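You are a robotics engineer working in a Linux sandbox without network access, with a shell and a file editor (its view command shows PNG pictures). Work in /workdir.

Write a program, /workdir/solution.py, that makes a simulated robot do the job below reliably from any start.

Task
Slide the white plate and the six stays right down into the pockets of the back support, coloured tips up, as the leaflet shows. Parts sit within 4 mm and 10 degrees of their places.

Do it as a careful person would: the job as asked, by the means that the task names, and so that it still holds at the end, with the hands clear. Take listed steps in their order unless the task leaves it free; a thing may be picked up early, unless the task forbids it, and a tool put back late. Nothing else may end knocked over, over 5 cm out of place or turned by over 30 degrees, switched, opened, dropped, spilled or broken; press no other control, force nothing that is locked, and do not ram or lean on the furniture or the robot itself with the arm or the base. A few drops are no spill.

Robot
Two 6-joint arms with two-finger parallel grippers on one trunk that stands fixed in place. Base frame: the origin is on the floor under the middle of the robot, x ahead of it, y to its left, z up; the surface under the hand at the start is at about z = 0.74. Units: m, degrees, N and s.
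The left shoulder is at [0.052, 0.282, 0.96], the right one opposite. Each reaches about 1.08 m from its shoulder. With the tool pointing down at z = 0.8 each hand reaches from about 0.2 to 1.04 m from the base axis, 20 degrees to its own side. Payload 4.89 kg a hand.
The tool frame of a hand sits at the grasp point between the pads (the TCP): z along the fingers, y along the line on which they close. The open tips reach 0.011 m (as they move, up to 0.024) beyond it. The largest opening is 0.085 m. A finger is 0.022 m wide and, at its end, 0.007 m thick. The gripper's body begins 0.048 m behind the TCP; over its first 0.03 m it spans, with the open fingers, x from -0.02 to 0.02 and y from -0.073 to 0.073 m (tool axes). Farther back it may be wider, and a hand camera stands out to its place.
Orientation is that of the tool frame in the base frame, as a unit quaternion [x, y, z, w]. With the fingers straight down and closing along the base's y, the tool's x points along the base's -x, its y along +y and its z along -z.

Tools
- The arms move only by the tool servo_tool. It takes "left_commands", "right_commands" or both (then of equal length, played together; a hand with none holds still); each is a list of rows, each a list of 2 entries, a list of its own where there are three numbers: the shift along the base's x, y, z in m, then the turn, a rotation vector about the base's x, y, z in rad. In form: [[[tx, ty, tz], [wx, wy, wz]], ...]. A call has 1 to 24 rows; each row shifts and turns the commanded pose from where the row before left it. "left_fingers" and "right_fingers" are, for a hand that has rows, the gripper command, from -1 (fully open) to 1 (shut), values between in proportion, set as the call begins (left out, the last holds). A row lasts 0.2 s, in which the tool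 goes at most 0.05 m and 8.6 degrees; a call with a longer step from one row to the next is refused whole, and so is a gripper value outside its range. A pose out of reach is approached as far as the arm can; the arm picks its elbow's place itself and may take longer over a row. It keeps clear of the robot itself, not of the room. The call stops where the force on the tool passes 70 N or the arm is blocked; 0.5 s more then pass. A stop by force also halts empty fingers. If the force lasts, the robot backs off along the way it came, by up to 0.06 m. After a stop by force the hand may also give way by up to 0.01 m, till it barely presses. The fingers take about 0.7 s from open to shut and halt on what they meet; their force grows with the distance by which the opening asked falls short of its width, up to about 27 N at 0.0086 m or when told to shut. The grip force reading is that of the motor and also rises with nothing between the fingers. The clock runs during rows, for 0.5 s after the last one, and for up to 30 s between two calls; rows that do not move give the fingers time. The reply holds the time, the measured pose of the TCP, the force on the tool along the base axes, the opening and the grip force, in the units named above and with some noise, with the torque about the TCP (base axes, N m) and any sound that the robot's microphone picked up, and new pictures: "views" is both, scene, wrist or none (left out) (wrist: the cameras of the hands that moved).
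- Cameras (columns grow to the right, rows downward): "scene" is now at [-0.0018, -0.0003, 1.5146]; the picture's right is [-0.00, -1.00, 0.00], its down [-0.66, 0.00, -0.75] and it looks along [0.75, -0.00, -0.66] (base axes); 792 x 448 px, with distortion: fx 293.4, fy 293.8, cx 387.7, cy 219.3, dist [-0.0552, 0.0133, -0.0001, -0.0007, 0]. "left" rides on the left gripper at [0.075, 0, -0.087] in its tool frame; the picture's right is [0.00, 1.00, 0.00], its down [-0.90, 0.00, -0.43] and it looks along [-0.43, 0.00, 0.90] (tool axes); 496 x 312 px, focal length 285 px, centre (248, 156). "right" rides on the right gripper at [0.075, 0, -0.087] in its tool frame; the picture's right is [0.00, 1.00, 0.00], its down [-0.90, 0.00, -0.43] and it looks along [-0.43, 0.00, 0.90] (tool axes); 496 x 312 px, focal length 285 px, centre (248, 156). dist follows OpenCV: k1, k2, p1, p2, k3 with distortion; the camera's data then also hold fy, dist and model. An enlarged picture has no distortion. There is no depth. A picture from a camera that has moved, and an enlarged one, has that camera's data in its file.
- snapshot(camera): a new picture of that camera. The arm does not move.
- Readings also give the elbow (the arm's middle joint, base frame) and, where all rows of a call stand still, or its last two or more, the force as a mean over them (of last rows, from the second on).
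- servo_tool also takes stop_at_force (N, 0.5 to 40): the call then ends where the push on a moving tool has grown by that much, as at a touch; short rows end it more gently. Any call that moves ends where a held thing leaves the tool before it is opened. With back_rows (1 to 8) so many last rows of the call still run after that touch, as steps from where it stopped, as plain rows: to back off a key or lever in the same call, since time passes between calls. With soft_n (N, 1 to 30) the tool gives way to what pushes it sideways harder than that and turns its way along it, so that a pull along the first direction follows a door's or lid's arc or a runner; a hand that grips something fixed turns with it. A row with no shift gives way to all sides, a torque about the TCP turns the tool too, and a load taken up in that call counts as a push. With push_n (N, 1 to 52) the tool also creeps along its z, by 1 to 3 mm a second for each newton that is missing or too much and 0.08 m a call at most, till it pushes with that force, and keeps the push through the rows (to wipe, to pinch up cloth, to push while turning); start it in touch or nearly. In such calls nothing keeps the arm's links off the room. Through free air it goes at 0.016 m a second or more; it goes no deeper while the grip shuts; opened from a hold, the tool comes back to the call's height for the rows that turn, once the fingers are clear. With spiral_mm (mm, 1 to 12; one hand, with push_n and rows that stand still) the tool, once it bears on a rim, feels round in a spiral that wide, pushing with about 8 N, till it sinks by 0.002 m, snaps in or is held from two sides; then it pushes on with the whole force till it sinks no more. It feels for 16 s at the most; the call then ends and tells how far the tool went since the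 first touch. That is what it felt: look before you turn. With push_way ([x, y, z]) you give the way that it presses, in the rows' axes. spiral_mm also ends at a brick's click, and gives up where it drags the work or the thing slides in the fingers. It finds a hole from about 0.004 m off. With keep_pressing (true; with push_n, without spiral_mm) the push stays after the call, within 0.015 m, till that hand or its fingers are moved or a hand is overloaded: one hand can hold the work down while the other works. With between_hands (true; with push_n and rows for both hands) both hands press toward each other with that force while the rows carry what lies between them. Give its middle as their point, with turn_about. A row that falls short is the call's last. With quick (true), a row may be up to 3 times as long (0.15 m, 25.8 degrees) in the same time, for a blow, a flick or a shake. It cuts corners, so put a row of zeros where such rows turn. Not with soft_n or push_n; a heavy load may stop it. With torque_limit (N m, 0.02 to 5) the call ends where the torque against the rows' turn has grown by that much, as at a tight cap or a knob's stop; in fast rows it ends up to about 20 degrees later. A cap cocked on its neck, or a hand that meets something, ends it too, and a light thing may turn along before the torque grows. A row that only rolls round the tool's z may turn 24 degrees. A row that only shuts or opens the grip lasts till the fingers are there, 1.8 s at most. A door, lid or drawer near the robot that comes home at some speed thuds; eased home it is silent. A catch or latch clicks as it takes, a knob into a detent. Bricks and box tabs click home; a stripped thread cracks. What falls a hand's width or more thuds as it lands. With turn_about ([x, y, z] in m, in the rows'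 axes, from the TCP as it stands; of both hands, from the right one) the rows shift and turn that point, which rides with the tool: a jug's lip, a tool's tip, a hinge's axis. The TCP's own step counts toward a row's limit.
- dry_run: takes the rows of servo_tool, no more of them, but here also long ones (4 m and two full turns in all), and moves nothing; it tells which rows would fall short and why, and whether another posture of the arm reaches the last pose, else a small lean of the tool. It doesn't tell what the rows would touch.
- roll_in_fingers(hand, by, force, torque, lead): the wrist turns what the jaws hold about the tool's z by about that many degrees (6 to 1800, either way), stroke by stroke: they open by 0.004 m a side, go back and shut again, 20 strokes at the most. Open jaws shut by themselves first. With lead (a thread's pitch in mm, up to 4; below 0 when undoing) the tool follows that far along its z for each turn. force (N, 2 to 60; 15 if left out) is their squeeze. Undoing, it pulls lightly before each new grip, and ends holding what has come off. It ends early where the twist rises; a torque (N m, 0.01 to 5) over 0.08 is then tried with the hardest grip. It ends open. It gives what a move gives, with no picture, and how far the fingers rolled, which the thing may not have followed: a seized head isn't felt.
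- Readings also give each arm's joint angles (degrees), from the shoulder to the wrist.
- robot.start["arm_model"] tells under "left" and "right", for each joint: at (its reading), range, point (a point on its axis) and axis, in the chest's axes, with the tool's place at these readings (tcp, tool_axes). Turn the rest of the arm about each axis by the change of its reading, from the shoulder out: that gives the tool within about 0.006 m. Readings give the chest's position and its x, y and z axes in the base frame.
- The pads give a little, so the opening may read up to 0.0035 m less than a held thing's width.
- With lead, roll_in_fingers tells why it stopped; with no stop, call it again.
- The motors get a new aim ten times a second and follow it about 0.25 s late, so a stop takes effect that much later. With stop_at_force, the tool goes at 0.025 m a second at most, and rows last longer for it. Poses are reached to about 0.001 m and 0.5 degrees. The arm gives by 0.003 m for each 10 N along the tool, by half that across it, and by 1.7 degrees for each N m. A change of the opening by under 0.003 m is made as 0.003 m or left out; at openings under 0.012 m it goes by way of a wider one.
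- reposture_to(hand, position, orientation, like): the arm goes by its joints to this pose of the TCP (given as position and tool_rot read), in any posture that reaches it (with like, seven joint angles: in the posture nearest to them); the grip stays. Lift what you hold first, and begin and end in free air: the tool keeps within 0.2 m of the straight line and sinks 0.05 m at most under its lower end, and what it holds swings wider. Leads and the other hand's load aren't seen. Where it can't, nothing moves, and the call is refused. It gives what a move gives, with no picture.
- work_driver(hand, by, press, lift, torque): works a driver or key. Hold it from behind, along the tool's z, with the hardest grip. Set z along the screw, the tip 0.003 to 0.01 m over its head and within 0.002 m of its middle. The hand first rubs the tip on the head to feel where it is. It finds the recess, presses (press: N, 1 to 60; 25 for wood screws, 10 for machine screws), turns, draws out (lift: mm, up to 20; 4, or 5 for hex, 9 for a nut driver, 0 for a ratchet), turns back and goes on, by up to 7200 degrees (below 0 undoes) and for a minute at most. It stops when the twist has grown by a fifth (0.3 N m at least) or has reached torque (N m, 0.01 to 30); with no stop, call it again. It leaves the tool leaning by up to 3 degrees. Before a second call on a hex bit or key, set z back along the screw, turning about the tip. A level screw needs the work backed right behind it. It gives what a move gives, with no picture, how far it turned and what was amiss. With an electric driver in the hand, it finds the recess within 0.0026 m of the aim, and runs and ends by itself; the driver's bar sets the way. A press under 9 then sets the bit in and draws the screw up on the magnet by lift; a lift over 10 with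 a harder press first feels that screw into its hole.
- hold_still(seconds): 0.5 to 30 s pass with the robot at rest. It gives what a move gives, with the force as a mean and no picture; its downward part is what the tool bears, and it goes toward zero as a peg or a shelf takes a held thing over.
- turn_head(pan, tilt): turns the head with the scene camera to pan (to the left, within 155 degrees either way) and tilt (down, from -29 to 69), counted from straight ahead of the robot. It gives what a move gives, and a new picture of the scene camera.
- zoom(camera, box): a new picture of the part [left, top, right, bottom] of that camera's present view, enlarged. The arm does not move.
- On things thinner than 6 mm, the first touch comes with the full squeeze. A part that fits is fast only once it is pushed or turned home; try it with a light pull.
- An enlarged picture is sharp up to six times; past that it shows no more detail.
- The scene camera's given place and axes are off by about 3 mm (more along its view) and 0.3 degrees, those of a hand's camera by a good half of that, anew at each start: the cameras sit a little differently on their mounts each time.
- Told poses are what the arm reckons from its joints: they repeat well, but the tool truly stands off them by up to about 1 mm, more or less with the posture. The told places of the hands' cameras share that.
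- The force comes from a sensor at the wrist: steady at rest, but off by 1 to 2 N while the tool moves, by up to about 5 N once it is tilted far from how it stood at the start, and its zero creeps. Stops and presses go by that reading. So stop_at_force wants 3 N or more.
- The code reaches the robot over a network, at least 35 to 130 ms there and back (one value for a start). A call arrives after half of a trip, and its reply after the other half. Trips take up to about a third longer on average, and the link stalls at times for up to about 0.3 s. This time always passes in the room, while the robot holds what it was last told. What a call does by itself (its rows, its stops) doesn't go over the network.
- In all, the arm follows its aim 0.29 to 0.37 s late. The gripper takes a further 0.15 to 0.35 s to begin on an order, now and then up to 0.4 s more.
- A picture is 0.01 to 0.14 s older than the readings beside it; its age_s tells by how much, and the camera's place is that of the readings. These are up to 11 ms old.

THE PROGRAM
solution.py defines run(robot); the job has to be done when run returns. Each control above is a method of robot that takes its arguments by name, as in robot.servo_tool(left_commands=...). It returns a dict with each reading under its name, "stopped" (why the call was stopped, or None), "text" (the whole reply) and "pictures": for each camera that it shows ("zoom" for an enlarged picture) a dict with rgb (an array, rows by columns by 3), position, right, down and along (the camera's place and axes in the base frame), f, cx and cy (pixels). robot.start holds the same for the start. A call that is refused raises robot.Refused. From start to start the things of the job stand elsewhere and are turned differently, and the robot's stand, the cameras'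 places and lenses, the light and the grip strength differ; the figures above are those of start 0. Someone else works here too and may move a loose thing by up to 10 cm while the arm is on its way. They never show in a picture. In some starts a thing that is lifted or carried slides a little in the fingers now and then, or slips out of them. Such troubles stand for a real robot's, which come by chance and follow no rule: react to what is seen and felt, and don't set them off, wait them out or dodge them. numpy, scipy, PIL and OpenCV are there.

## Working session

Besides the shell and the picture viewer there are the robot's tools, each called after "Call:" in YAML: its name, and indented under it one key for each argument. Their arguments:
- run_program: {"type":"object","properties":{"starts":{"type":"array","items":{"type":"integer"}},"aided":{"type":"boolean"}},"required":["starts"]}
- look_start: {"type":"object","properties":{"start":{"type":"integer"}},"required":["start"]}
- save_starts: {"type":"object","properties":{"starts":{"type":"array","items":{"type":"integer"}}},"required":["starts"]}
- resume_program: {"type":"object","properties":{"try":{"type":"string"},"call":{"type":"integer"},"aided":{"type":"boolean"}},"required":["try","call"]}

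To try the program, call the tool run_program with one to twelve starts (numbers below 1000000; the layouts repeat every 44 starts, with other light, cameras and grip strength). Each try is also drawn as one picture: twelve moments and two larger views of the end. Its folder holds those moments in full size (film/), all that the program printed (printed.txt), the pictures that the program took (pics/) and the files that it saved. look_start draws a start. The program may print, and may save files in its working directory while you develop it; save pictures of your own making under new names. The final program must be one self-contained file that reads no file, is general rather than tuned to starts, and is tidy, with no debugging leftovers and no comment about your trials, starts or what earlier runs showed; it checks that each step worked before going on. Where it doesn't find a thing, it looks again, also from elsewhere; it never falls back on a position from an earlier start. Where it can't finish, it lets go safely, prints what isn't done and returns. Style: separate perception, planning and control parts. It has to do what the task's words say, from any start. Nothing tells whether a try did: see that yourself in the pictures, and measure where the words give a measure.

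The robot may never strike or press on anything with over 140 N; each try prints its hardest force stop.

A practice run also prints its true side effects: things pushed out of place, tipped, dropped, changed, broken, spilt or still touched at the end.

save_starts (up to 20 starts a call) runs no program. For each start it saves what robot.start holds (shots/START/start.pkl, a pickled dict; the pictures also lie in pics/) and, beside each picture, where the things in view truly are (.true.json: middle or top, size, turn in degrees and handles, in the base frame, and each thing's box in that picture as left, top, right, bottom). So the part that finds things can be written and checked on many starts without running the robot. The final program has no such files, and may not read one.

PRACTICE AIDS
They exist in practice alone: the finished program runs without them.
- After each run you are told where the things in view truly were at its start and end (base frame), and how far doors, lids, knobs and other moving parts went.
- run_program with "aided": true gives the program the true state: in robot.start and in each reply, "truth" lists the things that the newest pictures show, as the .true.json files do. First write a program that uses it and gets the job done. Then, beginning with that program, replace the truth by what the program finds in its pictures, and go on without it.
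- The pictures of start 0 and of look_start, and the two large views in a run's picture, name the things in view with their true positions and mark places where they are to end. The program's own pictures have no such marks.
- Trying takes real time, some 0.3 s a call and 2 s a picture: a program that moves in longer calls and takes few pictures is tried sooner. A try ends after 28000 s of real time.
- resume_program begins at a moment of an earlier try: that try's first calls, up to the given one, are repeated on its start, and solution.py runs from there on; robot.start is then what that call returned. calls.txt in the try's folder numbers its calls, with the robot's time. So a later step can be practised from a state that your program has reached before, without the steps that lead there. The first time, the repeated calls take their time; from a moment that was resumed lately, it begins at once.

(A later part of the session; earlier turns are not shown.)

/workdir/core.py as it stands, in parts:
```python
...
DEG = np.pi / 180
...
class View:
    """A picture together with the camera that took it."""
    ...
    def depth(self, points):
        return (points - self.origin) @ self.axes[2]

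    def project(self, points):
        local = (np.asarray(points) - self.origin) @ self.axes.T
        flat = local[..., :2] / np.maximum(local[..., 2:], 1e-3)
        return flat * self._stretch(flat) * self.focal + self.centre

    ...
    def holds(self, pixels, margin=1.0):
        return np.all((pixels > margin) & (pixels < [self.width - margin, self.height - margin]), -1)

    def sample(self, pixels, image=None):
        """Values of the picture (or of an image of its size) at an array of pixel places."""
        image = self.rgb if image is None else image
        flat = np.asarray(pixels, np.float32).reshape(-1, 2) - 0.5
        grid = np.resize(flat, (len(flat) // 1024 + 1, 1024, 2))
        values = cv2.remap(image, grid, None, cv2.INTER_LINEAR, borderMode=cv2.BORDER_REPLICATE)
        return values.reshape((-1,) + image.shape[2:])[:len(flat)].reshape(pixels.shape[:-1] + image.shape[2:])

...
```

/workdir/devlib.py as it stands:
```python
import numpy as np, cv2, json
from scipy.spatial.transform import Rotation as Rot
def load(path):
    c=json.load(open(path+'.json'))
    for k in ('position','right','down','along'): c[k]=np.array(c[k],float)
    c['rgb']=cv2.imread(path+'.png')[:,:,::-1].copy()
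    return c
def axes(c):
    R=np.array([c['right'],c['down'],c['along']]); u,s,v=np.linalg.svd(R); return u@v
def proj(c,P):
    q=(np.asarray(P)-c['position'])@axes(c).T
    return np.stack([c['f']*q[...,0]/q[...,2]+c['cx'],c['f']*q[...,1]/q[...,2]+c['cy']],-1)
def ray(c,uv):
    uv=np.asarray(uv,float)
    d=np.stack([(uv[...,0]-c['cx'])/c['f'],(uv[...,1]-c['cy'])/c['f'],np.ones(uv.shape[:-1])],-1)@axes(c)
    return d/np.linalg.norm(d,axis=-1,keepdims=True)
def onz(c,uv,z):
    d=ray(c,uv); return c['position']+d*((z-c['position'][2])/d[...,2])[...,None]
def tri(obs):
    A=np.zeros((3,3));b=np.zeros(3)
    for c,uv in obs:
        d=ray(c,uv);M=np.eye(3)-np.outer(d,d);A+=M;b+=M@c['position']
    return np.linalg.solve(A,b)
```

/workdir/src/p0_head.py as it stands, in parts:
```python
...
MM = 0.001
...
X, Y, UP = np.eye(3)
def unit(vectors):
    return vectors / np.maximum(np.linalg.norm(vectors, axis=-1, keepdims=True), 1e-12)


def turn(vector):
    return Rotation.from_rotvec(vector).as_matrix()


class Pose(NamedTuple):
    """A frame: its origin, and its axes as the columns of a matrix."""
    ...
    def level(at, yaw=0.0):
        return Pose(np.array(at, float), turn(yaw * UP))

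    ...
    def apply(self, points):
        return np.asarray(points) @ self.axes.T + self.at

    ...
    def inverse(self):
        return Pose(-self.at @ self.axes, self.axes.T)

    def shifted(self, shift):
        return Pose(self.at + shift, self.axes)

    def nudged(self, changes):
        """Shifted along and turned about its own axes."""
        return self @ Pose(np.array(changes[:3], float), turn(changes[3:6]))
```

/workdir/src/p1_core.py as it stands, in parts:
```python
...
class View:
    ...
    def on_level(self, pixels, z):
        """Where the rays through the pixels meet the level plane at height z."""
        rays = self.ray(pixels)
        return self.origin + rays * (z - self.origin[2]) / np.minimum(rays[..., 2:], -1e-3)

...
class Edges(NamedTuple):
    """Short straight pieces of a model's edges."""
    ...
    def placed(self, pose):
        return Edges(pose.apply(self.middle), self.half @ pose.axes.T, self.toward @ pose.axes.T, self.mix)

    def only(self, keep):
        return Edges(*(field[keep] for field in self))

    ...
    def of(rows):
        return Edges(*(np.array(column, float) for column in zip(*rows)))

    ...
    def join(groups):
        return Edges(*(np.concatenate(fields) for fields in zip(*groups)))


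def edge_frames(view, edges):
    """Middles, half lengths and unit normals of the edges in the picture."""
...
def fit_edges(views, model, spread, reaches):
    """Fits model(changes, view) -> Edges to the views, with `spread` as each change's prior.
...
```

View /workdir/v/a.png

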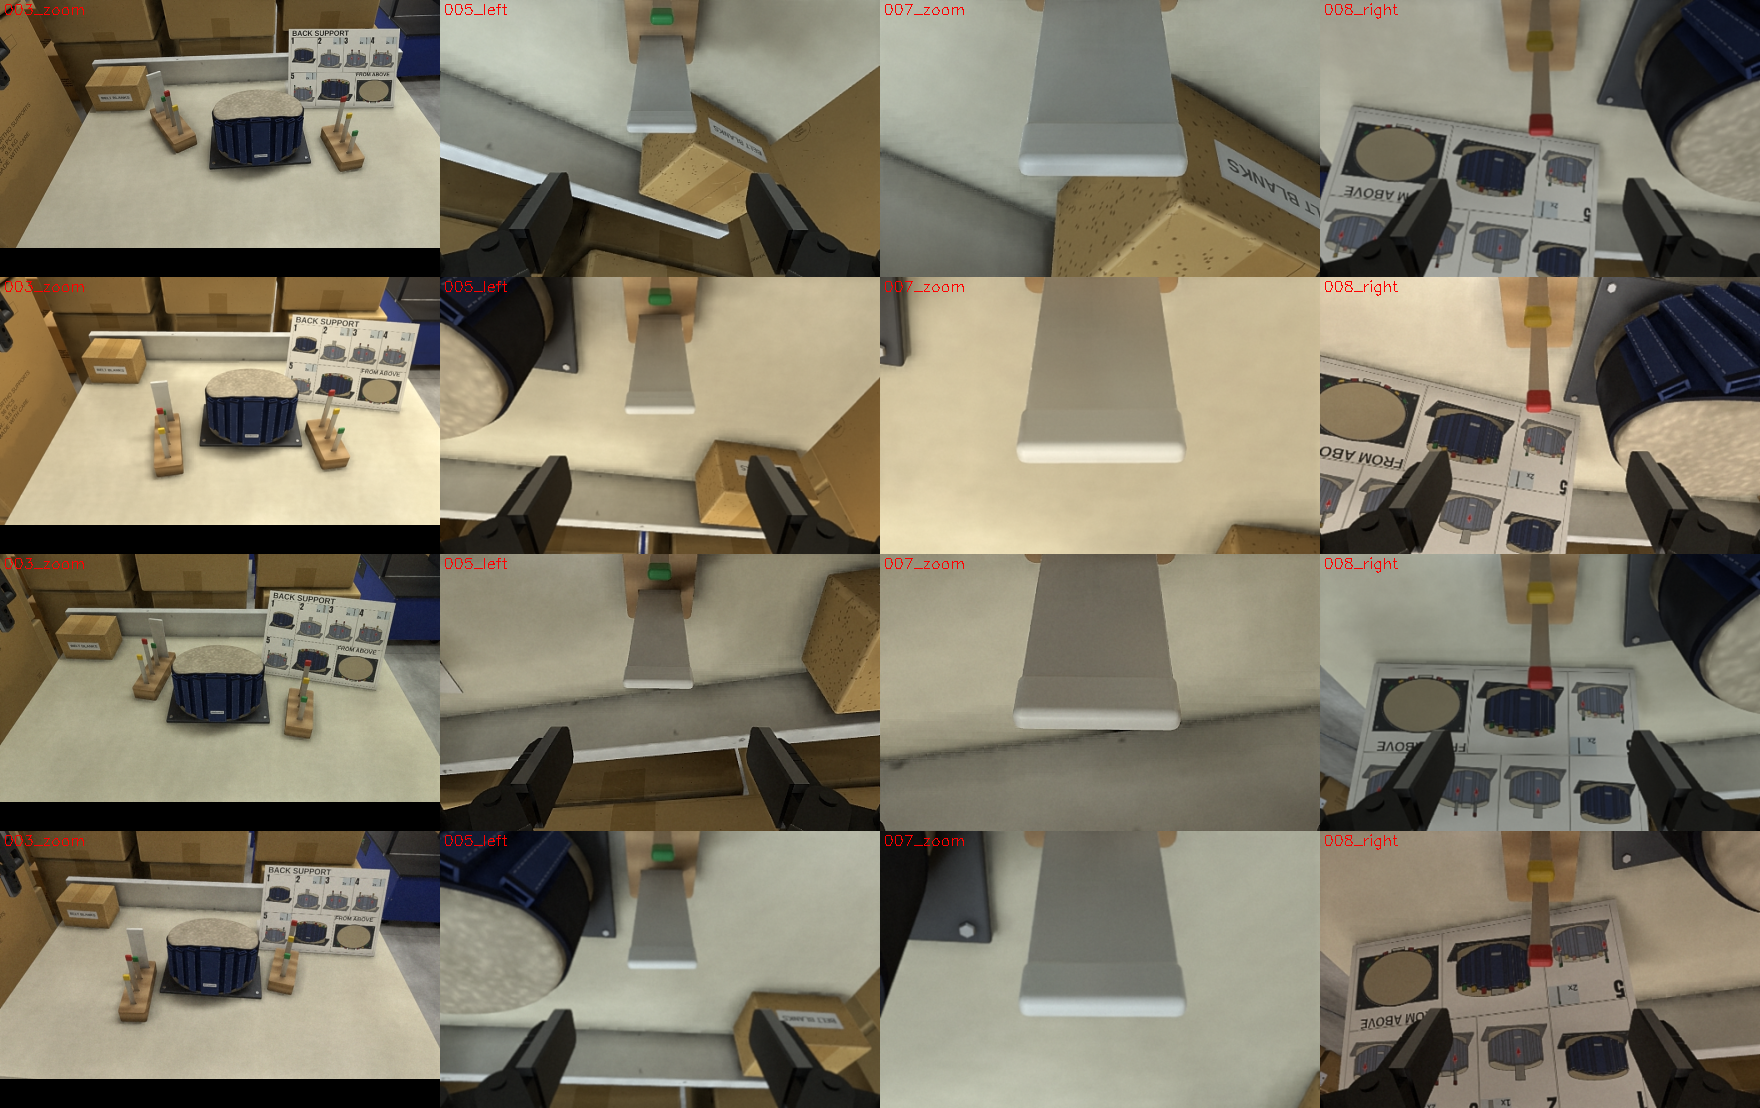

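```bash
cd /workdir; cat > cstats.py <<'E'
from core import *
from devlib import load
import json,glob
np.set_printoptions(precision=2,suppress=True,linewidth=200)
def hsv(c):
    h=cv2.cvtColor(np.float32(c).reshape(1,1,3),cv2.COLOR_RGB2HSV)[0,0];return np.array([(h[0]+60)%360-60,h[1],h[2]])
out={}
for s in [0,1,2,4,5,6,8,9,10,16,17,18]:
    th=json.load(open(f'shots/{s}/pics/000_scene.true.json'))['things']
    F=[f[:-4] for f in sorted(glob.glob(f'runs/012_start{s}/pics/*.png')) if '000_' not in f]
    for cam,f in(('scene',F[0]),('hand',F[2]),('hand',F[4])):
        v=View(load(f));px=v.rgb.reshape(-1,3);lum=px.sum(1)
        white=np.median(px[lum>np.percentile(lum,65)],0);out.setdefault((cam,'white'),[]).append(hsv(white))
        img=v.rgb/white*200
        for t in th:
            if 'stay' not in t['name'] or 'holder' in t['name']: continue
            a=(t['yaw']+90)*DEG;d=np.array([np.cos(a),np.sin(a),0]);p=np.array([*t['centre'][:2],t['foot_top_z'][1]-0.01])-0.003*d
            u=v.project(p)
            if not v.holds(u,10) or (cam=='hand' and v.depth(p)>0.3): continue
            x,y=u.astype(int);w=img[y-7:y+8,x-7:x+8].reshape(-1,3);name=t['name'].split()[0]
            mix={'red':(1,-1,0),'green':(-1,1,0),'yellow':(0,1,-1)}[name]
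            c=np.median(w[np.argsort(-(w@mix))[:25]],0);out.setdefault((cam,name),[]).append(hsv(c))
            for sg in(-1,1):
                q=np.array([*t['centre'][:2],0.785])+sg*0.028*np.array([-d[1],d[0],0]);u=v.project(q)
                if v.holds(u,3): out.setdefault((cam,'wood'),[]).append(hsv(v.sample(u[None],img.astype(np.float32))[0]))
        if cam=='scene': out.setdefault((cam,'carton'),[]).append(hsv(img[200,30]))
for k,v in sorted(out.items()):
    v=np.array(v);print(k,len(v),*[np.percentile(v[:,i],[0,10,50,90,100]) for i in range(3)])
E
python3 cstats.py
```

```text
('hand', 'green') 12 [139.9  140.25 141.72 143.42 144.23] [0.49 0.51 0.55 0.58 0.63] [101.45 107.69 116.36 128.43 140.7 ]
('hand', 'red') 12 [-2.8  -2.58 -1.21  0.27  2.23] [0.58 0.58 0.61 0.65 0.74] [119.02 145.32 168.85 173.55 174.67]
('hand', 'white') 24 [34.55 37.85 48.99 63.75 70.  ] [0.08 0.09 0.14 0.21 0.28] [138.  151.3 182.  208.5 226. ]
('hand', 'wood') 24 [28.28 29.24 30.88 33.72 33.87] [0.31 0.31 0.33 0.35 0.35] [152.47 154.2  162.99 173.45 181.2 ]
('hand', 'yellow') 12 [46.22 47.26 48.08 48.7  48.78] [0.68 0.69 0.75 0.78 0.81] [109.2  141.52 158.35 170.15 176.92]
('scene', 'carton') 12 [33.64 34.01 35.59 36.54 36.63] [0.47 0.48 0.5  0.54 0.59] [109.09 109.19 123.7  136.14 137.  ]
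('scene', 'green') 24 [115.42 130.95 135.99 141.11 144.28] [0.36 0.45 0.52 0.59 0.59] [ 70.05  75.73 110.89 134.84 145.14]
('scene', 'red') 24 [-1.41 -0.52  0.84  1.64  3.17] [0.6  0.62 0.66 0.72 0.75] [112.55 125.27 147.65 161.7  168.18]
('scene', 'white') 12 [40.65 41.78 47.25 59.79 72.  ] [0.06 0.1  0.15 0.19 0.21] [153.  176.5 196.  230.8 239. ]
('scene', 'wood') 144 [ 27.39  29.86  31.7   33.32 139.31] [0.   0.23 0.32 0.36 0.52] [105.96 138.22 167.74 186.98 197.77]
('scene', 'yellow') 24 [46.82 47.35 48.65 49.7  51.68] [0.62 0.66 0.73 0.81 0.84] [135.93 152.08 186.79 208.68 216.59]
```

```bash
cd /workdir; cat > src/p0b_model.py <<'E'
# ======================================================================================
# The things of the job
#
# A part's frame sits on the top of its cap, a pocket's in the middle of its mouth, the
# support's in its middle pocket. In each, z runs up the length and y across the width.
# ======================================================================================

TABLE_Z = 0.74
MOUTH_Z = TABLE_Z + 0.211       # the middle pocket's mouth
RACK_Z = TABLE_Z + 0.045
FOOT_Z = TABLE_Z + 0.008        # the lower end of a part that stands in its rack
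RACK_HALF_WIDTH = 0.04
SLOT_LEAN = 2 * DEG             # a part rests against one side of its slot
CAP_HEIGHT = 0.02
CAP_HALF_THICKNESS = 0.004
BLADE_HALF_THICKNESS = 0.002
SEATED_HEIGHT = 0.021           # from the mouth to the top of a part that is right down


@dataclass(frozen=True)
class Kind:
    name: str
    colour: str
    length: float
    half_width: float           # of the cap; the blade is a millimetre less
    mouth: tuple                # x, y, z (mm) and yaw (degrees) of its left pocket on the support

    @property
    def tip(self):
        return -self.length * UP

    @property
    def cap(self):
        return -CAP_HEIGHT / 2 * UP


PLATE = Kind("white plate", "white", 0.202, 0.025, (0, 0, 0, 0))
RED = Kind("red stay", "red", 0.188, 0.009, (7.06, 53.12, -9.9, -15.3))
YELLOW = Kind("yellow stay", "yellow", 0.162, 0.009, (21.58, 89.42, -25.8, -28.4))
GREEN = Kind("green stay", "green", 0.135, 0.009, (45.83, 121.97, -41.6, -45.65))

SIGN = {"left": 1, "right": -1}
RACK_HALF_LENGTH = {"left": 0.112, "right": 0.086}
SLOTS = {"left": {YELLOW: -0.078, RED: -0.026, GREEN: 0.026, PLATE: 0.078},
         "right": {GREEN: -0.052, YELLOW: 0.0, RED: 0.052}}


class Step(NamedTuple):
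    """One part: it comes from this side's rack and goes into this side's pocket."""
    kind: Kind
    side: str

    def __str__(self):
        return self.kind.name if self.kind is PLATE else f"{self.side} {self.kind.name}"

    def mouth(self, support):
        x, y, z, yaw = self.kind.mouth
        sign = SIGN[self.side]
        return support @ Pose.level(np.array([x, sign * y, z]) * MM, sign * yaw * DEG)

    def seated(self, support):
        return self.mouth(support).shifted(SEATED_HEIGHT * UP)

    def in_rack(self, rack):
        foot = Pose(np.array([SLOTS[self.side][self.kind], 0, FOOT_Z - RACK_Z]), turn(-SLOT_LEAN * Y))
        return rack @ foot @ Pose.level(-self.kind.tip)


# The leaflet's order: the plate, then the pairs of stays from the middle outward.
STEPS = [Step(PLATE, "left")] + [Step(kind, side) for kind in (RED, YELLOW, GREEN) for side in SIGN]


E
cat >> src/p1_core.py <<'E'

def best_placement(view, edges, pose, grid, blur):
    """Of the pose nudged by each row of the grid, the one whose edges show best in the picture."""
    grid = np.asarray(grid, float)
    shown = edges.placed(pose)
    blur_px = max(0.7, blur * view.focal[0] / np.median(view.depth(shown.middle)))
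    image = cv2.GaussianBlur(view.rgb, (0, 0), blur_px)
    across = 1.3 * blur_px * edge_frames(view, shown)[2]
    scores = []
    for rows in np.array_split(grid, len(grid) // 4000 + 1):
        turns = Rotation.from_rotvec(rows[:, 3:]).as_matrix()
        pixels = view.project(pose.apply(edges.middle @ turns.transpose(0, 2, 1) + rows[:, None, :3]))
        change = view.sample(pixels + across, image) - view.sample(pixels - across, image)
        response = np.where(edges.mix.any(1), (change * edges.mix).sum(2), np.linalg.norm(change, axis=2) / np.sqrt(3))
        scores.append((response / (np.abs(response) + 15) * view.holds(pixels)).mean(1))
    return pose.nudged(grid[np.concatenate(scores).argmax()])


def pose_grid(x=(0, 1), y=(0, 1), z=(0, 1), roll=(0, 1), pitch=(0, 1), yaw=(0, 1)):
    """All combinations of nudges; each is given as (range either way, step)."""
    axes = [np.linspace(-span, span, 2 * round(span / step) + 1) for span, step in (x, y, z, roll, pitch, yaw)]
    return np.stack(np.meshgrid(*axes), -1).reshape(-1, 6)


E
cat > src/p2_find.py <<'E'
# ======================================================================================
# Perception: the support, the racks and the parts
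# ======================================================================================

ANY_CHANGE, BRIGHTER, BLUER = (0, 0, 0), (0, 0, 1), (-1, 0, 1)
CAP_MIX = {"white": ANY_CHANGE, "red": (1, -1, 0), "yellow": (0.2, 0.8, -1), "green": (-1, 1, 0)}
HUES = {"red": (-14, 13, 0.45), "yellow": (42, 62, 0.55), "green": (105, 170, 0.3),
        "wood": (20, 41, 0.2), "blue": (205, 255, 0.38)}     # hue from, hue to, least saturation


def colour_masks(view):
    """Masks of the named colours, judged against the picture's own white."""
    smooth = cv2.GaussianBlur(view.rgb, (0, 0), 0.8)
    pixels = smooth.reshape(-1, 3)[::7]
    pale = pixels.min(1)
    white = np.median(pixels[pale >= np.percentile(pale, 75)], axis=0)
    hue, saturation, value = cv2.split(cv2.cvtColor((smooth / white).astype(np.float32), cv2.COLOR_RGB2HSV))
    hue = (hue + 60) % 360 - 60
    return {name: ((hue > low) & (hue < high) & (saturation > least) & (value > 0.07)).astype(np.float32)
            for name, (low, high, least) in HUES.items()}


def blobs(view, mask, z):
    """The mask's patches as (place at height z, area in square metres, pixel)."""
    _, _, stats, centres = cv2.connectedComponentsWithStats(mask.astype(np.uint8))
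    places = view.on_level(centres[1:] + 0.5, z)
    areas = stats[1:, cv2.CC_STAT_AREA] * (view.depth(places) / view.focal[0]) ** 2
    return [(place, area, pixel + 0.5) for place, area, pixel in zip(places, areas, centres[1:])
            if 0.2 < place[0] < 1.25 and abs(place[1]) < 0.8]


def rounded_outline(eye, centre, half, radius, axis, places, half_length, mix):
    """Pieces of the two outline edges along one axis of a rounded box, as seen from the eye."""
    along, rows = np.eye(3)[axis], []
    for place, side in product(places, (-1, 1)):
        middle = point = centre + place * along
        for _ in range(2):
            outward = side * unit(np.cross(along, point - eye))
            point = middle + np.sign(outward) * (np.array(half) - radius) + radius * outward
        rows.append((point, half_length * along, -outward, mix))
    return rows


def cap_edges(kind, eye, sides=True):
    half, mix = (CAP_HALF_THICKNESS, kind.half_width, CAP_HEIGHT / 2), CAP_MIX[kind.colour]
    span = kind.half_width - 3 * MM
    rows = rounded_outline(eye, kind.cap, half, 3 * MM, 1, span * np.array([-0.75, -0.25, 0.25, 0.75]), span / 4, mix)
    if sides:
        rows += rounded_outline(eye, kind.cap, half, 3 * MM, 2, np.array([-4.5, 0, 4.5]) * MM, 2 * MM, mix)
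    return Edges.of(rows)


def blade_edges(kind, eye, depths):
    """The blade's two long edges, at these distances below the part's top."""
    half = (BLADE_HALF_THICKNESS, kind.half_width - MM, kind.length / 2)
    places = kind.length / 2 - np.asarray(depths)
    return Edges.of(rounded_outline(eye, kind.tip / 2, half, 0.7 * MM, 2, places, 2 * MM, ANY_CHANGE))


def tip_edges(kind, eye, mix):
    half = (BLADE_HALF_THICKNESS, kind.half_width - MM, kind.length / 2)
    span = kind.half_width - 4.5 * MM
    places = span * np.array([-0.75, -0.25, 0.25, 0.75])
    edges = Edges.of(rounded_outline(eye, kind.tip / 2, half, 0.7 * MM, 1, places, span / 4, mix))
    return edges.only(edges.middle[:, 2] < -kind.length / 2)


def mouth_edges(kind, filled):
    """A pocket's black binding and, unless a part fills it, the rim of its opening."""
    inner, rim, rows = kind.half_width - 0.17 * MM, -0.23 * MM, []
    for side in (-1, 1):
        for y in side * np.arange(4.2 * MM, inner - 3 * MM, 8 * MM):
            rows += [((-4.72 * MM, y, 0), 3 * MM * Y, X, BLUER), ((-5.15 * MM, y, -7.06 * MM), 3 * MM * Y, -UP, BLUER)]
            if not filled:
                rows += [((way * 2.83 * MM, y, rim), 3 * MM * Y, way * X, BRIGHTER) for way in (-1, 1)]
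        for x in (-1.2 * MM, 1.2 * MM):
            rows.append(((x, side * (inner + 2.84 * MM), rim), 1.2 * MM * X, -side * Y, BRIGHTER))
            if not filled:
                rows.append(((x, side * inner, rim), 1.2 * MM * X, side * Y, BRIGHTER))
    return Edges.of(rows)


def support_edges(support, eye, filled, held=None):
    """The edges of the pockets that face the eye, less those behind a held (kind, pose)."""
    local, here = support.inverse().apply(eye), Pose.level([0, 0, 0])
    facing = [step for step in STEPS if unit(step.mouth(here).inverse().apply(local))[0] < -0.08]
    edges = Edges.join([mouth_edges(step.kind, step in filled).placed(step.mouth(here)) for step in facing])
    if held is None:
        return edges
    kind, to_part = held[0], held[1].inverse()
    start, points = to_part.apply(eye), (to_part @ support).apply(edges.middle)
    crossing = start + (points - start) * ((start[0] + BLADE_HALF_THICKNESS) / (start[0] - points[:, :1]))
    hidden = (np.abs(crossing[:, 1]) < kind.half_width + 0.2 * MM) & (crossing[:, 2] > -kind.length - 2 * MM)
    return edges.only(~hidden)


def base_plate_edges():
    """The near part of the dark base plate's outline and the white label, for a first search."""
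    top, darker = TABLE_Z + 0.012 - MOUTH_Z, (-1, 0, 0)
    rows = []
    for side in (-1, 1):
        rows += [((0.012, side * y, top - 0.012), 0.01 * Y, X, darker) for y in np.linspace(0.06, 0.155, 6)]
        rows += [((x, side * 0.165, top), 0.005 * X, -side * Y, darker) for x in np.linspace(0.02, 0.09, 6)]
        rows += [((-0.005, y, -0.1385 + side * 0.006), 0.004 * Y, -side * UP, (1, 0, 0)) for y in (-0.012, 0, 0.012)]
        rows += [((-0.005, side * 0.02, z), 0.002 * UP, -side * Y, (1, 0, 0)) for z in (-0.141, -0.136)]
    return Edges.of(rows)


def spot_support(view):
    """A rough pose of the support from its blue belt and its base plate, or None."""
    belt = cv2.morphologyEx(colour_masks(view)["blue"], cv2.MORPH_CLOSE, np.ones((7, 7)))
    patches = [(area, place) for place, area, _ in blobs(view, belt, MOUTH_Z - 0.09)
               if 0.01 < area < 0.06 and place[0] < 1.0 and abs(place[1]) < 0.45]
    if not patches:
        return None
    place = max(patches, key=lambda patch: patch[0])[1]
    guess = Pose.level([place[0] - 0.015, place[1], MOUTH_Z])
    grid = pose_grid(x=(0.04, 0.004), y=(0.04, 0.004), yaw=(30 * DEG, 1.5 * DEG))
    return best_placement(view, base_plate_edges(), guess, grid, 3 * MM)


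def measure_support(views, guess, filled, held=None, search=0.0):
    """The support's pose from its pockets, or None; searches the last view `search` metres around."""
    eye = views[0].origin
    if search:
        grid = pose_grid(x=(search, 1.2 * MM), y=(search, 1.2 * MM), yaw=(200 * DEG * search, 0.7 * DEG))
        guess = best_placement(views[-1], support_edges(guess, eye, filled, held), guess, grid, 0.9 * MM)
    edges = support_edges(guess, eye, filled, held)
    spread = [2 * MM, 2 * MM, 1.5 * MM, 0.1 * DEG, 0.1 * DEG, 1 * DEG]
    changes, agree = fit_edges(views, lambda trial, _: edges.placed(guess.nudged(trial)), spread,
                               [1.6 * MM, 1.0 * MM, 0.6 * MM])
    support = guess.nudged(changes)
    in_view = views[-1].holds(views[-1].project(support.apply(edges.middle)), 8)
    log("support", changes[:3] / MM, changes[3:] / DEG, [int(a.sum()) for a in agree], in_view.sum())
    return support if agree[-1].sum() >= max(10, 0.45 * in_view.sum()) else None


def find_rack(view, side, standing, support):
    """The pose of this side's rack, from the caps that stand in it and its wood, or None."""
    masks = colour_masks(view)
    stays = [step for step in standing if step.kind is not PLATE]
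    here = Pose.level([0, 0, RACK_Z])
    caps = np.array([step.in_rack(here).apply(step.kind.cap) for step in stays])
    length, width = RACK_HALF_LENGTH[side] - 4 * MM, RACK_HALF_WIDTH - 4 * MM
    rim = [(x, y) for x in np.linspace(-length, length, 9) for y in (-width, width)]
    rim += [(x, y) for x in (-length, length) for y in (-width / 2, width / 2)]
    block = np.array([(x, y, z) for x, y in rim for z in (RACK_Z, TABLE_Z + 0.012)])
    wood = cv2.GaussianBlur(masks["wood"], (0, 0), 1.0)
    yaws = np.arange(-180, 180, 1.5) * DEG
    turns = Rotation.from_rotvec(yaws[:, None] * UP).as_matrix()
    seen = [[place for place, area, _ in blobs(view, masks[step.kind.colour], cap[2])
             if 0.7e-4 < area < 8e-4 and SIGN[side] * (place[1] - support.at[1]) > 0]
            for step, cap in zip(stays, caps)]
    best, best_score = None, 0.0
    for cap, places in zip(caps, seen):
        for place in places:
            origins = place - turns @ cap
            pixels = view.project(block @ turns.transpose(0, 2, 1) + origins[:, None])
            cover = (view.sample(pixels, wood) * view.holds(pixels)).mean(1)
            score = cover + 0.03 * np.cos(yaws)
            for other, others in zip(caps, seen):
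                if others:
                    miss = np.linalg.norm((turns @ other + origins)[:, None] - np.array(others), axis=2).min(1)
                    score += 0.2 * np.exp(-(miss / 0.008) ** 2)
            pick = np.argmax(score * (cover > 0.55))
            if cover[pick] > 0.55 and score[pick] > best_score:
                best, best_score = Pose.level(origins[pick] + RACK_Z * UP, yaws[pick]), score[pick]
    log("rack", side, best_score, None if best is None else (best.at, best.yaw / DEG))
    return best


def has_colour(view, kind, part):
    """Whether the cap of the part at this pose shows the colour of its kind."""
    patch = np.array([kind.cap + [0, y, z] for y in (-0.004, 0, 0.004) for z in (-0.003, 0.003)])
    red, green, blue = np.median(view.sample(view.project(part.apply(patch))), axis=0)
    return {"white": min(red, green, blue) > 0.62 * max(red, green, blue) > 30,
            "red": red > 1.6 * max(green, blue),
            "yellow": min(red, green) > 1.8 * blue and green > 0.66 * red,
            "green": green > 1.15 * red and green > 1.1 * blue}[kind.colour]


def measure_upright(view, kind, guess, search, blade=0.06):
    """The pose of an upright part whose cap and `blade` metres below it show, or None."""
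    eye = guess.inverse().apply(view.origin)
    edges = cap_edges(kind, eye)
    if blade:
        edges = Edges.join([edges, blade_edges(kind, eye, CAP_HEIGHT + np.linspace(0.008, blade, 6))])
    grid = pose_grid(x=(search, MM), y=(search, MM), yaw=(4 * DEG, 4 * DEG))
    guess = best_placement(view, edges, guess, grid, 0.7 * MM)
    spread = [3 * MM, 3 * MM, 1.2 * MM, 1 * DEG, 1.5 * DEG, 5 * DEG]
    changes, (agree,) = fit_edges([view], lambda trial, _: edges.placed(guess.nudged(trial)), spread,
                                  [1.5 * MM, 1.0 * MM, 0.6 * MM])
    part = guess.nudged(changes)
    log("upright", part.at, Rotation.from_matrix(part.axes).as_euler("xyz", degrees=True), agree.mean(), has_colour(view, kind, part))
    return part if agree.mean() > 0.55 and has_colour(view, kind, part) else None


def measure_held(views, kind, guess, search):
    """The pose of the part in the fingers from close views of its tip, its cap and all of it, or None.

    With `search` it may have slid or swung between the pads since the guess was made."""
    def outline(pose):
        eye = pose.inverse().apply(views[0].origin)
        depths = kind.length - 0.006 - (kind.length - 0.045) * np.linspace(0, 1, 14) ** 1.7
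        return tip_edges(kind, eye, (1, 0, 0)), cap_edges(kind, eye, sides=False), blade_edges(kind, eye, depths)

    tip_view, cap_view, whole_view = views
    if search:
        tip, cap, blade = outline(guess)
        grid = pose_grid(x=(0.008, 0.002), y=(0.002, 0.001), z=(0.016, 0.001), pitch=(16 * DEG, 0.4 * DEG))
        guess = best_placement(whole_view, Edges.join([tip, tip, tip, cap, blade]), guess, grid, 0.6 * MM)
    tip, cap, blade = outline(guess)
    edges = Edges.join([tip, cap, blade])
    spread = [2 * MM, 2 * MM, 2 * MM, 1 * DEG, 1.5 * DEG, 1 * DEG]
    reaches = [2.5 * MM, 1.5 * MM, 0.8 * MM, 0.5 * MM]
    changes, agree = fit_edges(views, lambda trial, _: edges.placed(guess.nudged(trial)), spread, reaches)
    tips, caps = len(tip.middle), len(cap.middle)
    shares = agree[0][:tips].mean(), agree[1][tips:tips + caps].mean(), agree[2][tips + caps:].mean()
    log("held", changes[:3] / MM, changes[3:] / DEG, np.array(shares))
    return guess.nudged(changes) if min(shares) >= 0.5 else None


E
cat > src/dbg.py <<'E'
np.set_printoptions(precision=4, suppress=True, linewidth=200)


def log(*words):
    print("   .", *[np.round(w, 2) if isinstance(w, (float, np.floating)) or (isinstance(w, np.ndarray) and np.abs(w).max() > 1.5) else w for w in words])


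E
cat src/p0_head.py src/dbg.py src/p0b_model.py src/p1_core.py src/p2_find.py > core.py
cat > t_find.py <<'E'
from core import *
import core
from devlib import load
import json,glob,time
for s in [0,1,2,4,5,6,8,9,10,16,17,18]:
    th=json.load(open(f'shots/{s}/pics/000_scene.true.json'))['things']
    F=[f[:-4] for f in sorted(glob.glob(f'runs/012_start{s}/pics/*.png')) if '000_' not in f]
    V=[View(load(f)) for f in F];L=[];core.log=lambda *a:L.append(a)
    t=time.time();S0=spot_support(V[0]);S=measure_support([V[1]],S0,[],search=0.01)
    print(s,'S',S0.at.round(3),round(S0.yaw/DEG,1),None if S is None else ((S.at-S0.at).round(4),round(S.yaw/DEG,1)),L[-1][3:],round(time.time()-t,1))
    for side,v,kind in(('left',V[3],PLATE),('right',V[5],RED)):
        tt=[t for t in th if t['name'].split()[0] in(kind.colour,'lumbar' if kind is PLATE else '') and SIGN[side]*(t['centre'][1]-S0.at[1])>0][0]
        out=[]
        for st in([k for k in STEPS if k.side==side],[Step(GREEN,side)]):
            R=find_rack(V[0],side,st,S0)
            if R is None: out.append(None);continue
            P=Step(kind,side).in_rack(R)
            out.append((((P.apply(kind.tip/2)-tt['centre'])[:2]/MM).round(0).tolist(),round(R.yaw/DEG-tt['yaw']-90),round(float(L[-1][2]),2)))
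            if len(st)>1: P0=P
        Q=measure_upright(v,kind,P0,0.018)
        print('   ',side,out,None if Q is None else (((Q.apply(kind.tip/2)-tt['centre'])/MM).round(1).tolist(),L[-1][2].round(1).tolist(),tt['yaw']+90,round(float(L[-1][3]),2)))
E
python3 t_find.py 2>&1 | sed 's/np.float64//g; s/np.int64//g; s/array//g'
```

```text
0 S [ 0.661 -0.006  0.951] -0.0 (([-0.0021,  0.0005,  0.0014]), (-0.2)) ([128], (128)) 0.2
    left [([3.0, -6.0], 1, 1.47), ([3.0, -6.0], 1, 1.09)] ([0.4, -2.5, 0.2], [0.0, -1.7, -18.3], -19.0, 0.85)
    right [([1.0, -5.0], 0, 1.53), ([3.0, -6.0], 0, 1.13)] ([3.2, -0.1, -1.0], [0.0, -2.1, -29.0], -29.0, 1.0)
1 S [0.661 0.052 0.951] -0.0 (([-0.0017, -0.0027,  0.0008]), (-0.2)) ([128], (128)) 0.2
    left [([5.0, 2.0], 1, 1.44), ([6.0, 1.0], 1, 1.04)] ([0.1, -0.9, 1.2], [-0.2, -1.8, -3.8], -4.0, 0.88)
    right [([-1.0, 0.0], 0, 1.45), ([-0.0, -0.0], 0, 1.05)] ([2.9, -2.2, -2.7], [-0.0, -1.6, -36.9], -37.0, 1.0)
2 S [ 0.656 -0.051  0.951] -0.0 (([0.0019, 0.0015, 0.0016]), (-0.0)) ([128], (128)) 0.2
    left [([1.0, 0.0], 0, 1.36), ([1.0, -1.0], 0, 0.96)] ([1.5, 0.3, -0.7], [-0.1, -1.9, 3.0], 3.0, 1.0)
    right [([0.0, -1.0], -2, 1.55), ([1.0, -3.0], -2, 1.15)] ([1.6, -2.7, -1.5], [-0.1, -2.1, -25.0], -24.0, 1.0)
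4 S [ 0.701 -0.     0.951] -0.0 (([ 0.0036,  0.0004, -0.0004]), (-0.2)) ([128], (128)) 0.2
    left [([-4.0, 1.0], 0, 1.31), None] ([0.8, 0.8, -3.3], [0.2, -1.9, 14.9], 15.0, 0.96)
    right [([-7.0, 1.0], 0, 1.54), ([-4.0, 0.0], 0, 1.14)] ([2.8, -2.4, -1.7], [0.1, -2.2, -21.2], -21.0, 1.0)
5 S [ 0.653 -0.047  0.951] -0.0 (([ 0.0021,  0.0005, -0.0022]), (0.2)) ([128], (128)) 0.2
    left [([-8.0, 4.0], 0, 1.4), ([-9.0, 5.0], 0, 1.01)] ([-0.4, 1.4, -1.5], [0.1, -2.1, 31.1], 32.0, 0.88)
    right [([-6.0, 5.0], 0, 1.5), ([-5.0, 7.0], 2, 1.1)] ([4.4, -0.1, -2.1], [-0.2, -2.2, 9.1], 9.0, 1.0)
6 S [0.662 0.095 0.951] -0.0 (([-0.002 ,  0.0012,  0.0042]), (0.1)) ([127], (128)) 0.2
    left [([6.0, -5.0], -2, 1.42), ([5.0, -7.0], 0, 1.0)] ([-4.7, 1.6, -0.5], [0.3, -1.8, 9.9], 18.0, 0.65)
    right [([8.0, -4.0], 1, 1.53), ([9.0, -4.0], 1, 1.15)] ([-0.7, -1.0, -0.5], [-0.0, -1.6, -25.7], -25.0, 1.0)
8 S [0.656 0.057 0.951] -0.0 (([ 0.0004, -0.0014, -0.0012]), (0.1)) ([128], (128)) 0.2
    left [([-4.0, 8.0], 1, 1.38), ([-4.0, 6.0], 1, 0.98)] ([1.4, 2.1, -2.9], [0.3, -1.5, 4.9], 5.0, 1.0)
    right [([-4.0, 7.0], 0, 1.51), ([-4.0, 9.0], 2, 1.1)] ([2.0, 0.8, -0.7], [-0.1, -2.5, 12.0], 12.0, 1.0)
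9 S [ 0.659 -0.047  0.951] -1.5 (([-0.0004, -0.0017,  0.0035]), (-0.1)) ([128], (128)) 0.2
    left [([5.0, 4.0], 0, 1.32), None] ([2.0, 0.6, 0.3], [0.2, -1.7, 10.3], 10.0, 0.85)
    right [([3.0, -0.0], 0, 1.49), ([3.0, 2.0], 2, 1.09)] ([1.6, -0.8, -1.4], [0.1, -1.9, 9.4], 9.0, 1.0)
10 S [0.705 0.002 0.951] -0.0 (([ 0.0004, -0.0004, -0.0007]), (0.2)) ([128], (128)) 0.2
    left [([-6.0, 1.0], 0, 1.38), ([-5.0, -2.0], 0, 0.97)] ([1.9, -0.2, 1.1], [-0.2, -2.1, 4.3], 4.0, 0.96)
    right [([-3.0, 1.0], -1, 1.5), ([-2.0, -0.0], -1, 1.1)] ([7.3, -2.3, -3.3], [-0.1, -4.0, -11.4], -11.0, 1.0)
16 S [0.656 0.054 0.951] -0.0 (([ 0.0001, -0.0015,  0.0028]), (0.3)) ([128], (128)) 0.2
    left [([-0.0, 5.0], 0, 1.38), ([1.0, 8.0], 4, 1.0)] ([0.3, -1.6, -1.6], [-0.0, -2.0, -11.2], -11.0, 0.85)
    right [([1.0, 3.0], 0, 1.55), ([2.0, 3.0], 0, 1.15)] ([1.1, 0.2, -1.4], [-0.1, -1.5, -11.2], -11.0, 1.0)
17 S [0.663 0.047 0.951] -0.0 (([0.0001, 0.0001, 0.0022]), (0.2)) ([128], (128)) 0.2
    left [([5.0, -4.0], 0, 1.37), ([7.0, -3.0], 0, 0.97)] ([1.8, 0.7, -0.5], [-0.0, -1.9, 2.9], 3.0, 1.0)
    right [([10.0, -3.0], 0, 1.57), ([11.0, -5.0], -2, 1.17)] ([1.7, 0.8, 0.5], [0.3, -2.5, -12.6], -12.0, 0.96)
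18 S [0.717 0.101 0.951] 1.5 (([-0.0027,  0.0018,  0.0021]), (0.4)) ([128], (128)) 0.2
    left [([9.0, 8.0], 2, 1.36), ([10.0, 9.0], 5, 0.99)] ([2.1, -1.3, -3.0], [-0.1, -2.0, -17.2], -17.0, 0.85)
    right [([10.0, 4.0], 1, 1.54), ([12.0, 4.0], 1, 1.14)] ([1.4, -0.3, -1.0], [-0.1, -1.4, -6.2], -7.0, 1.0)
```

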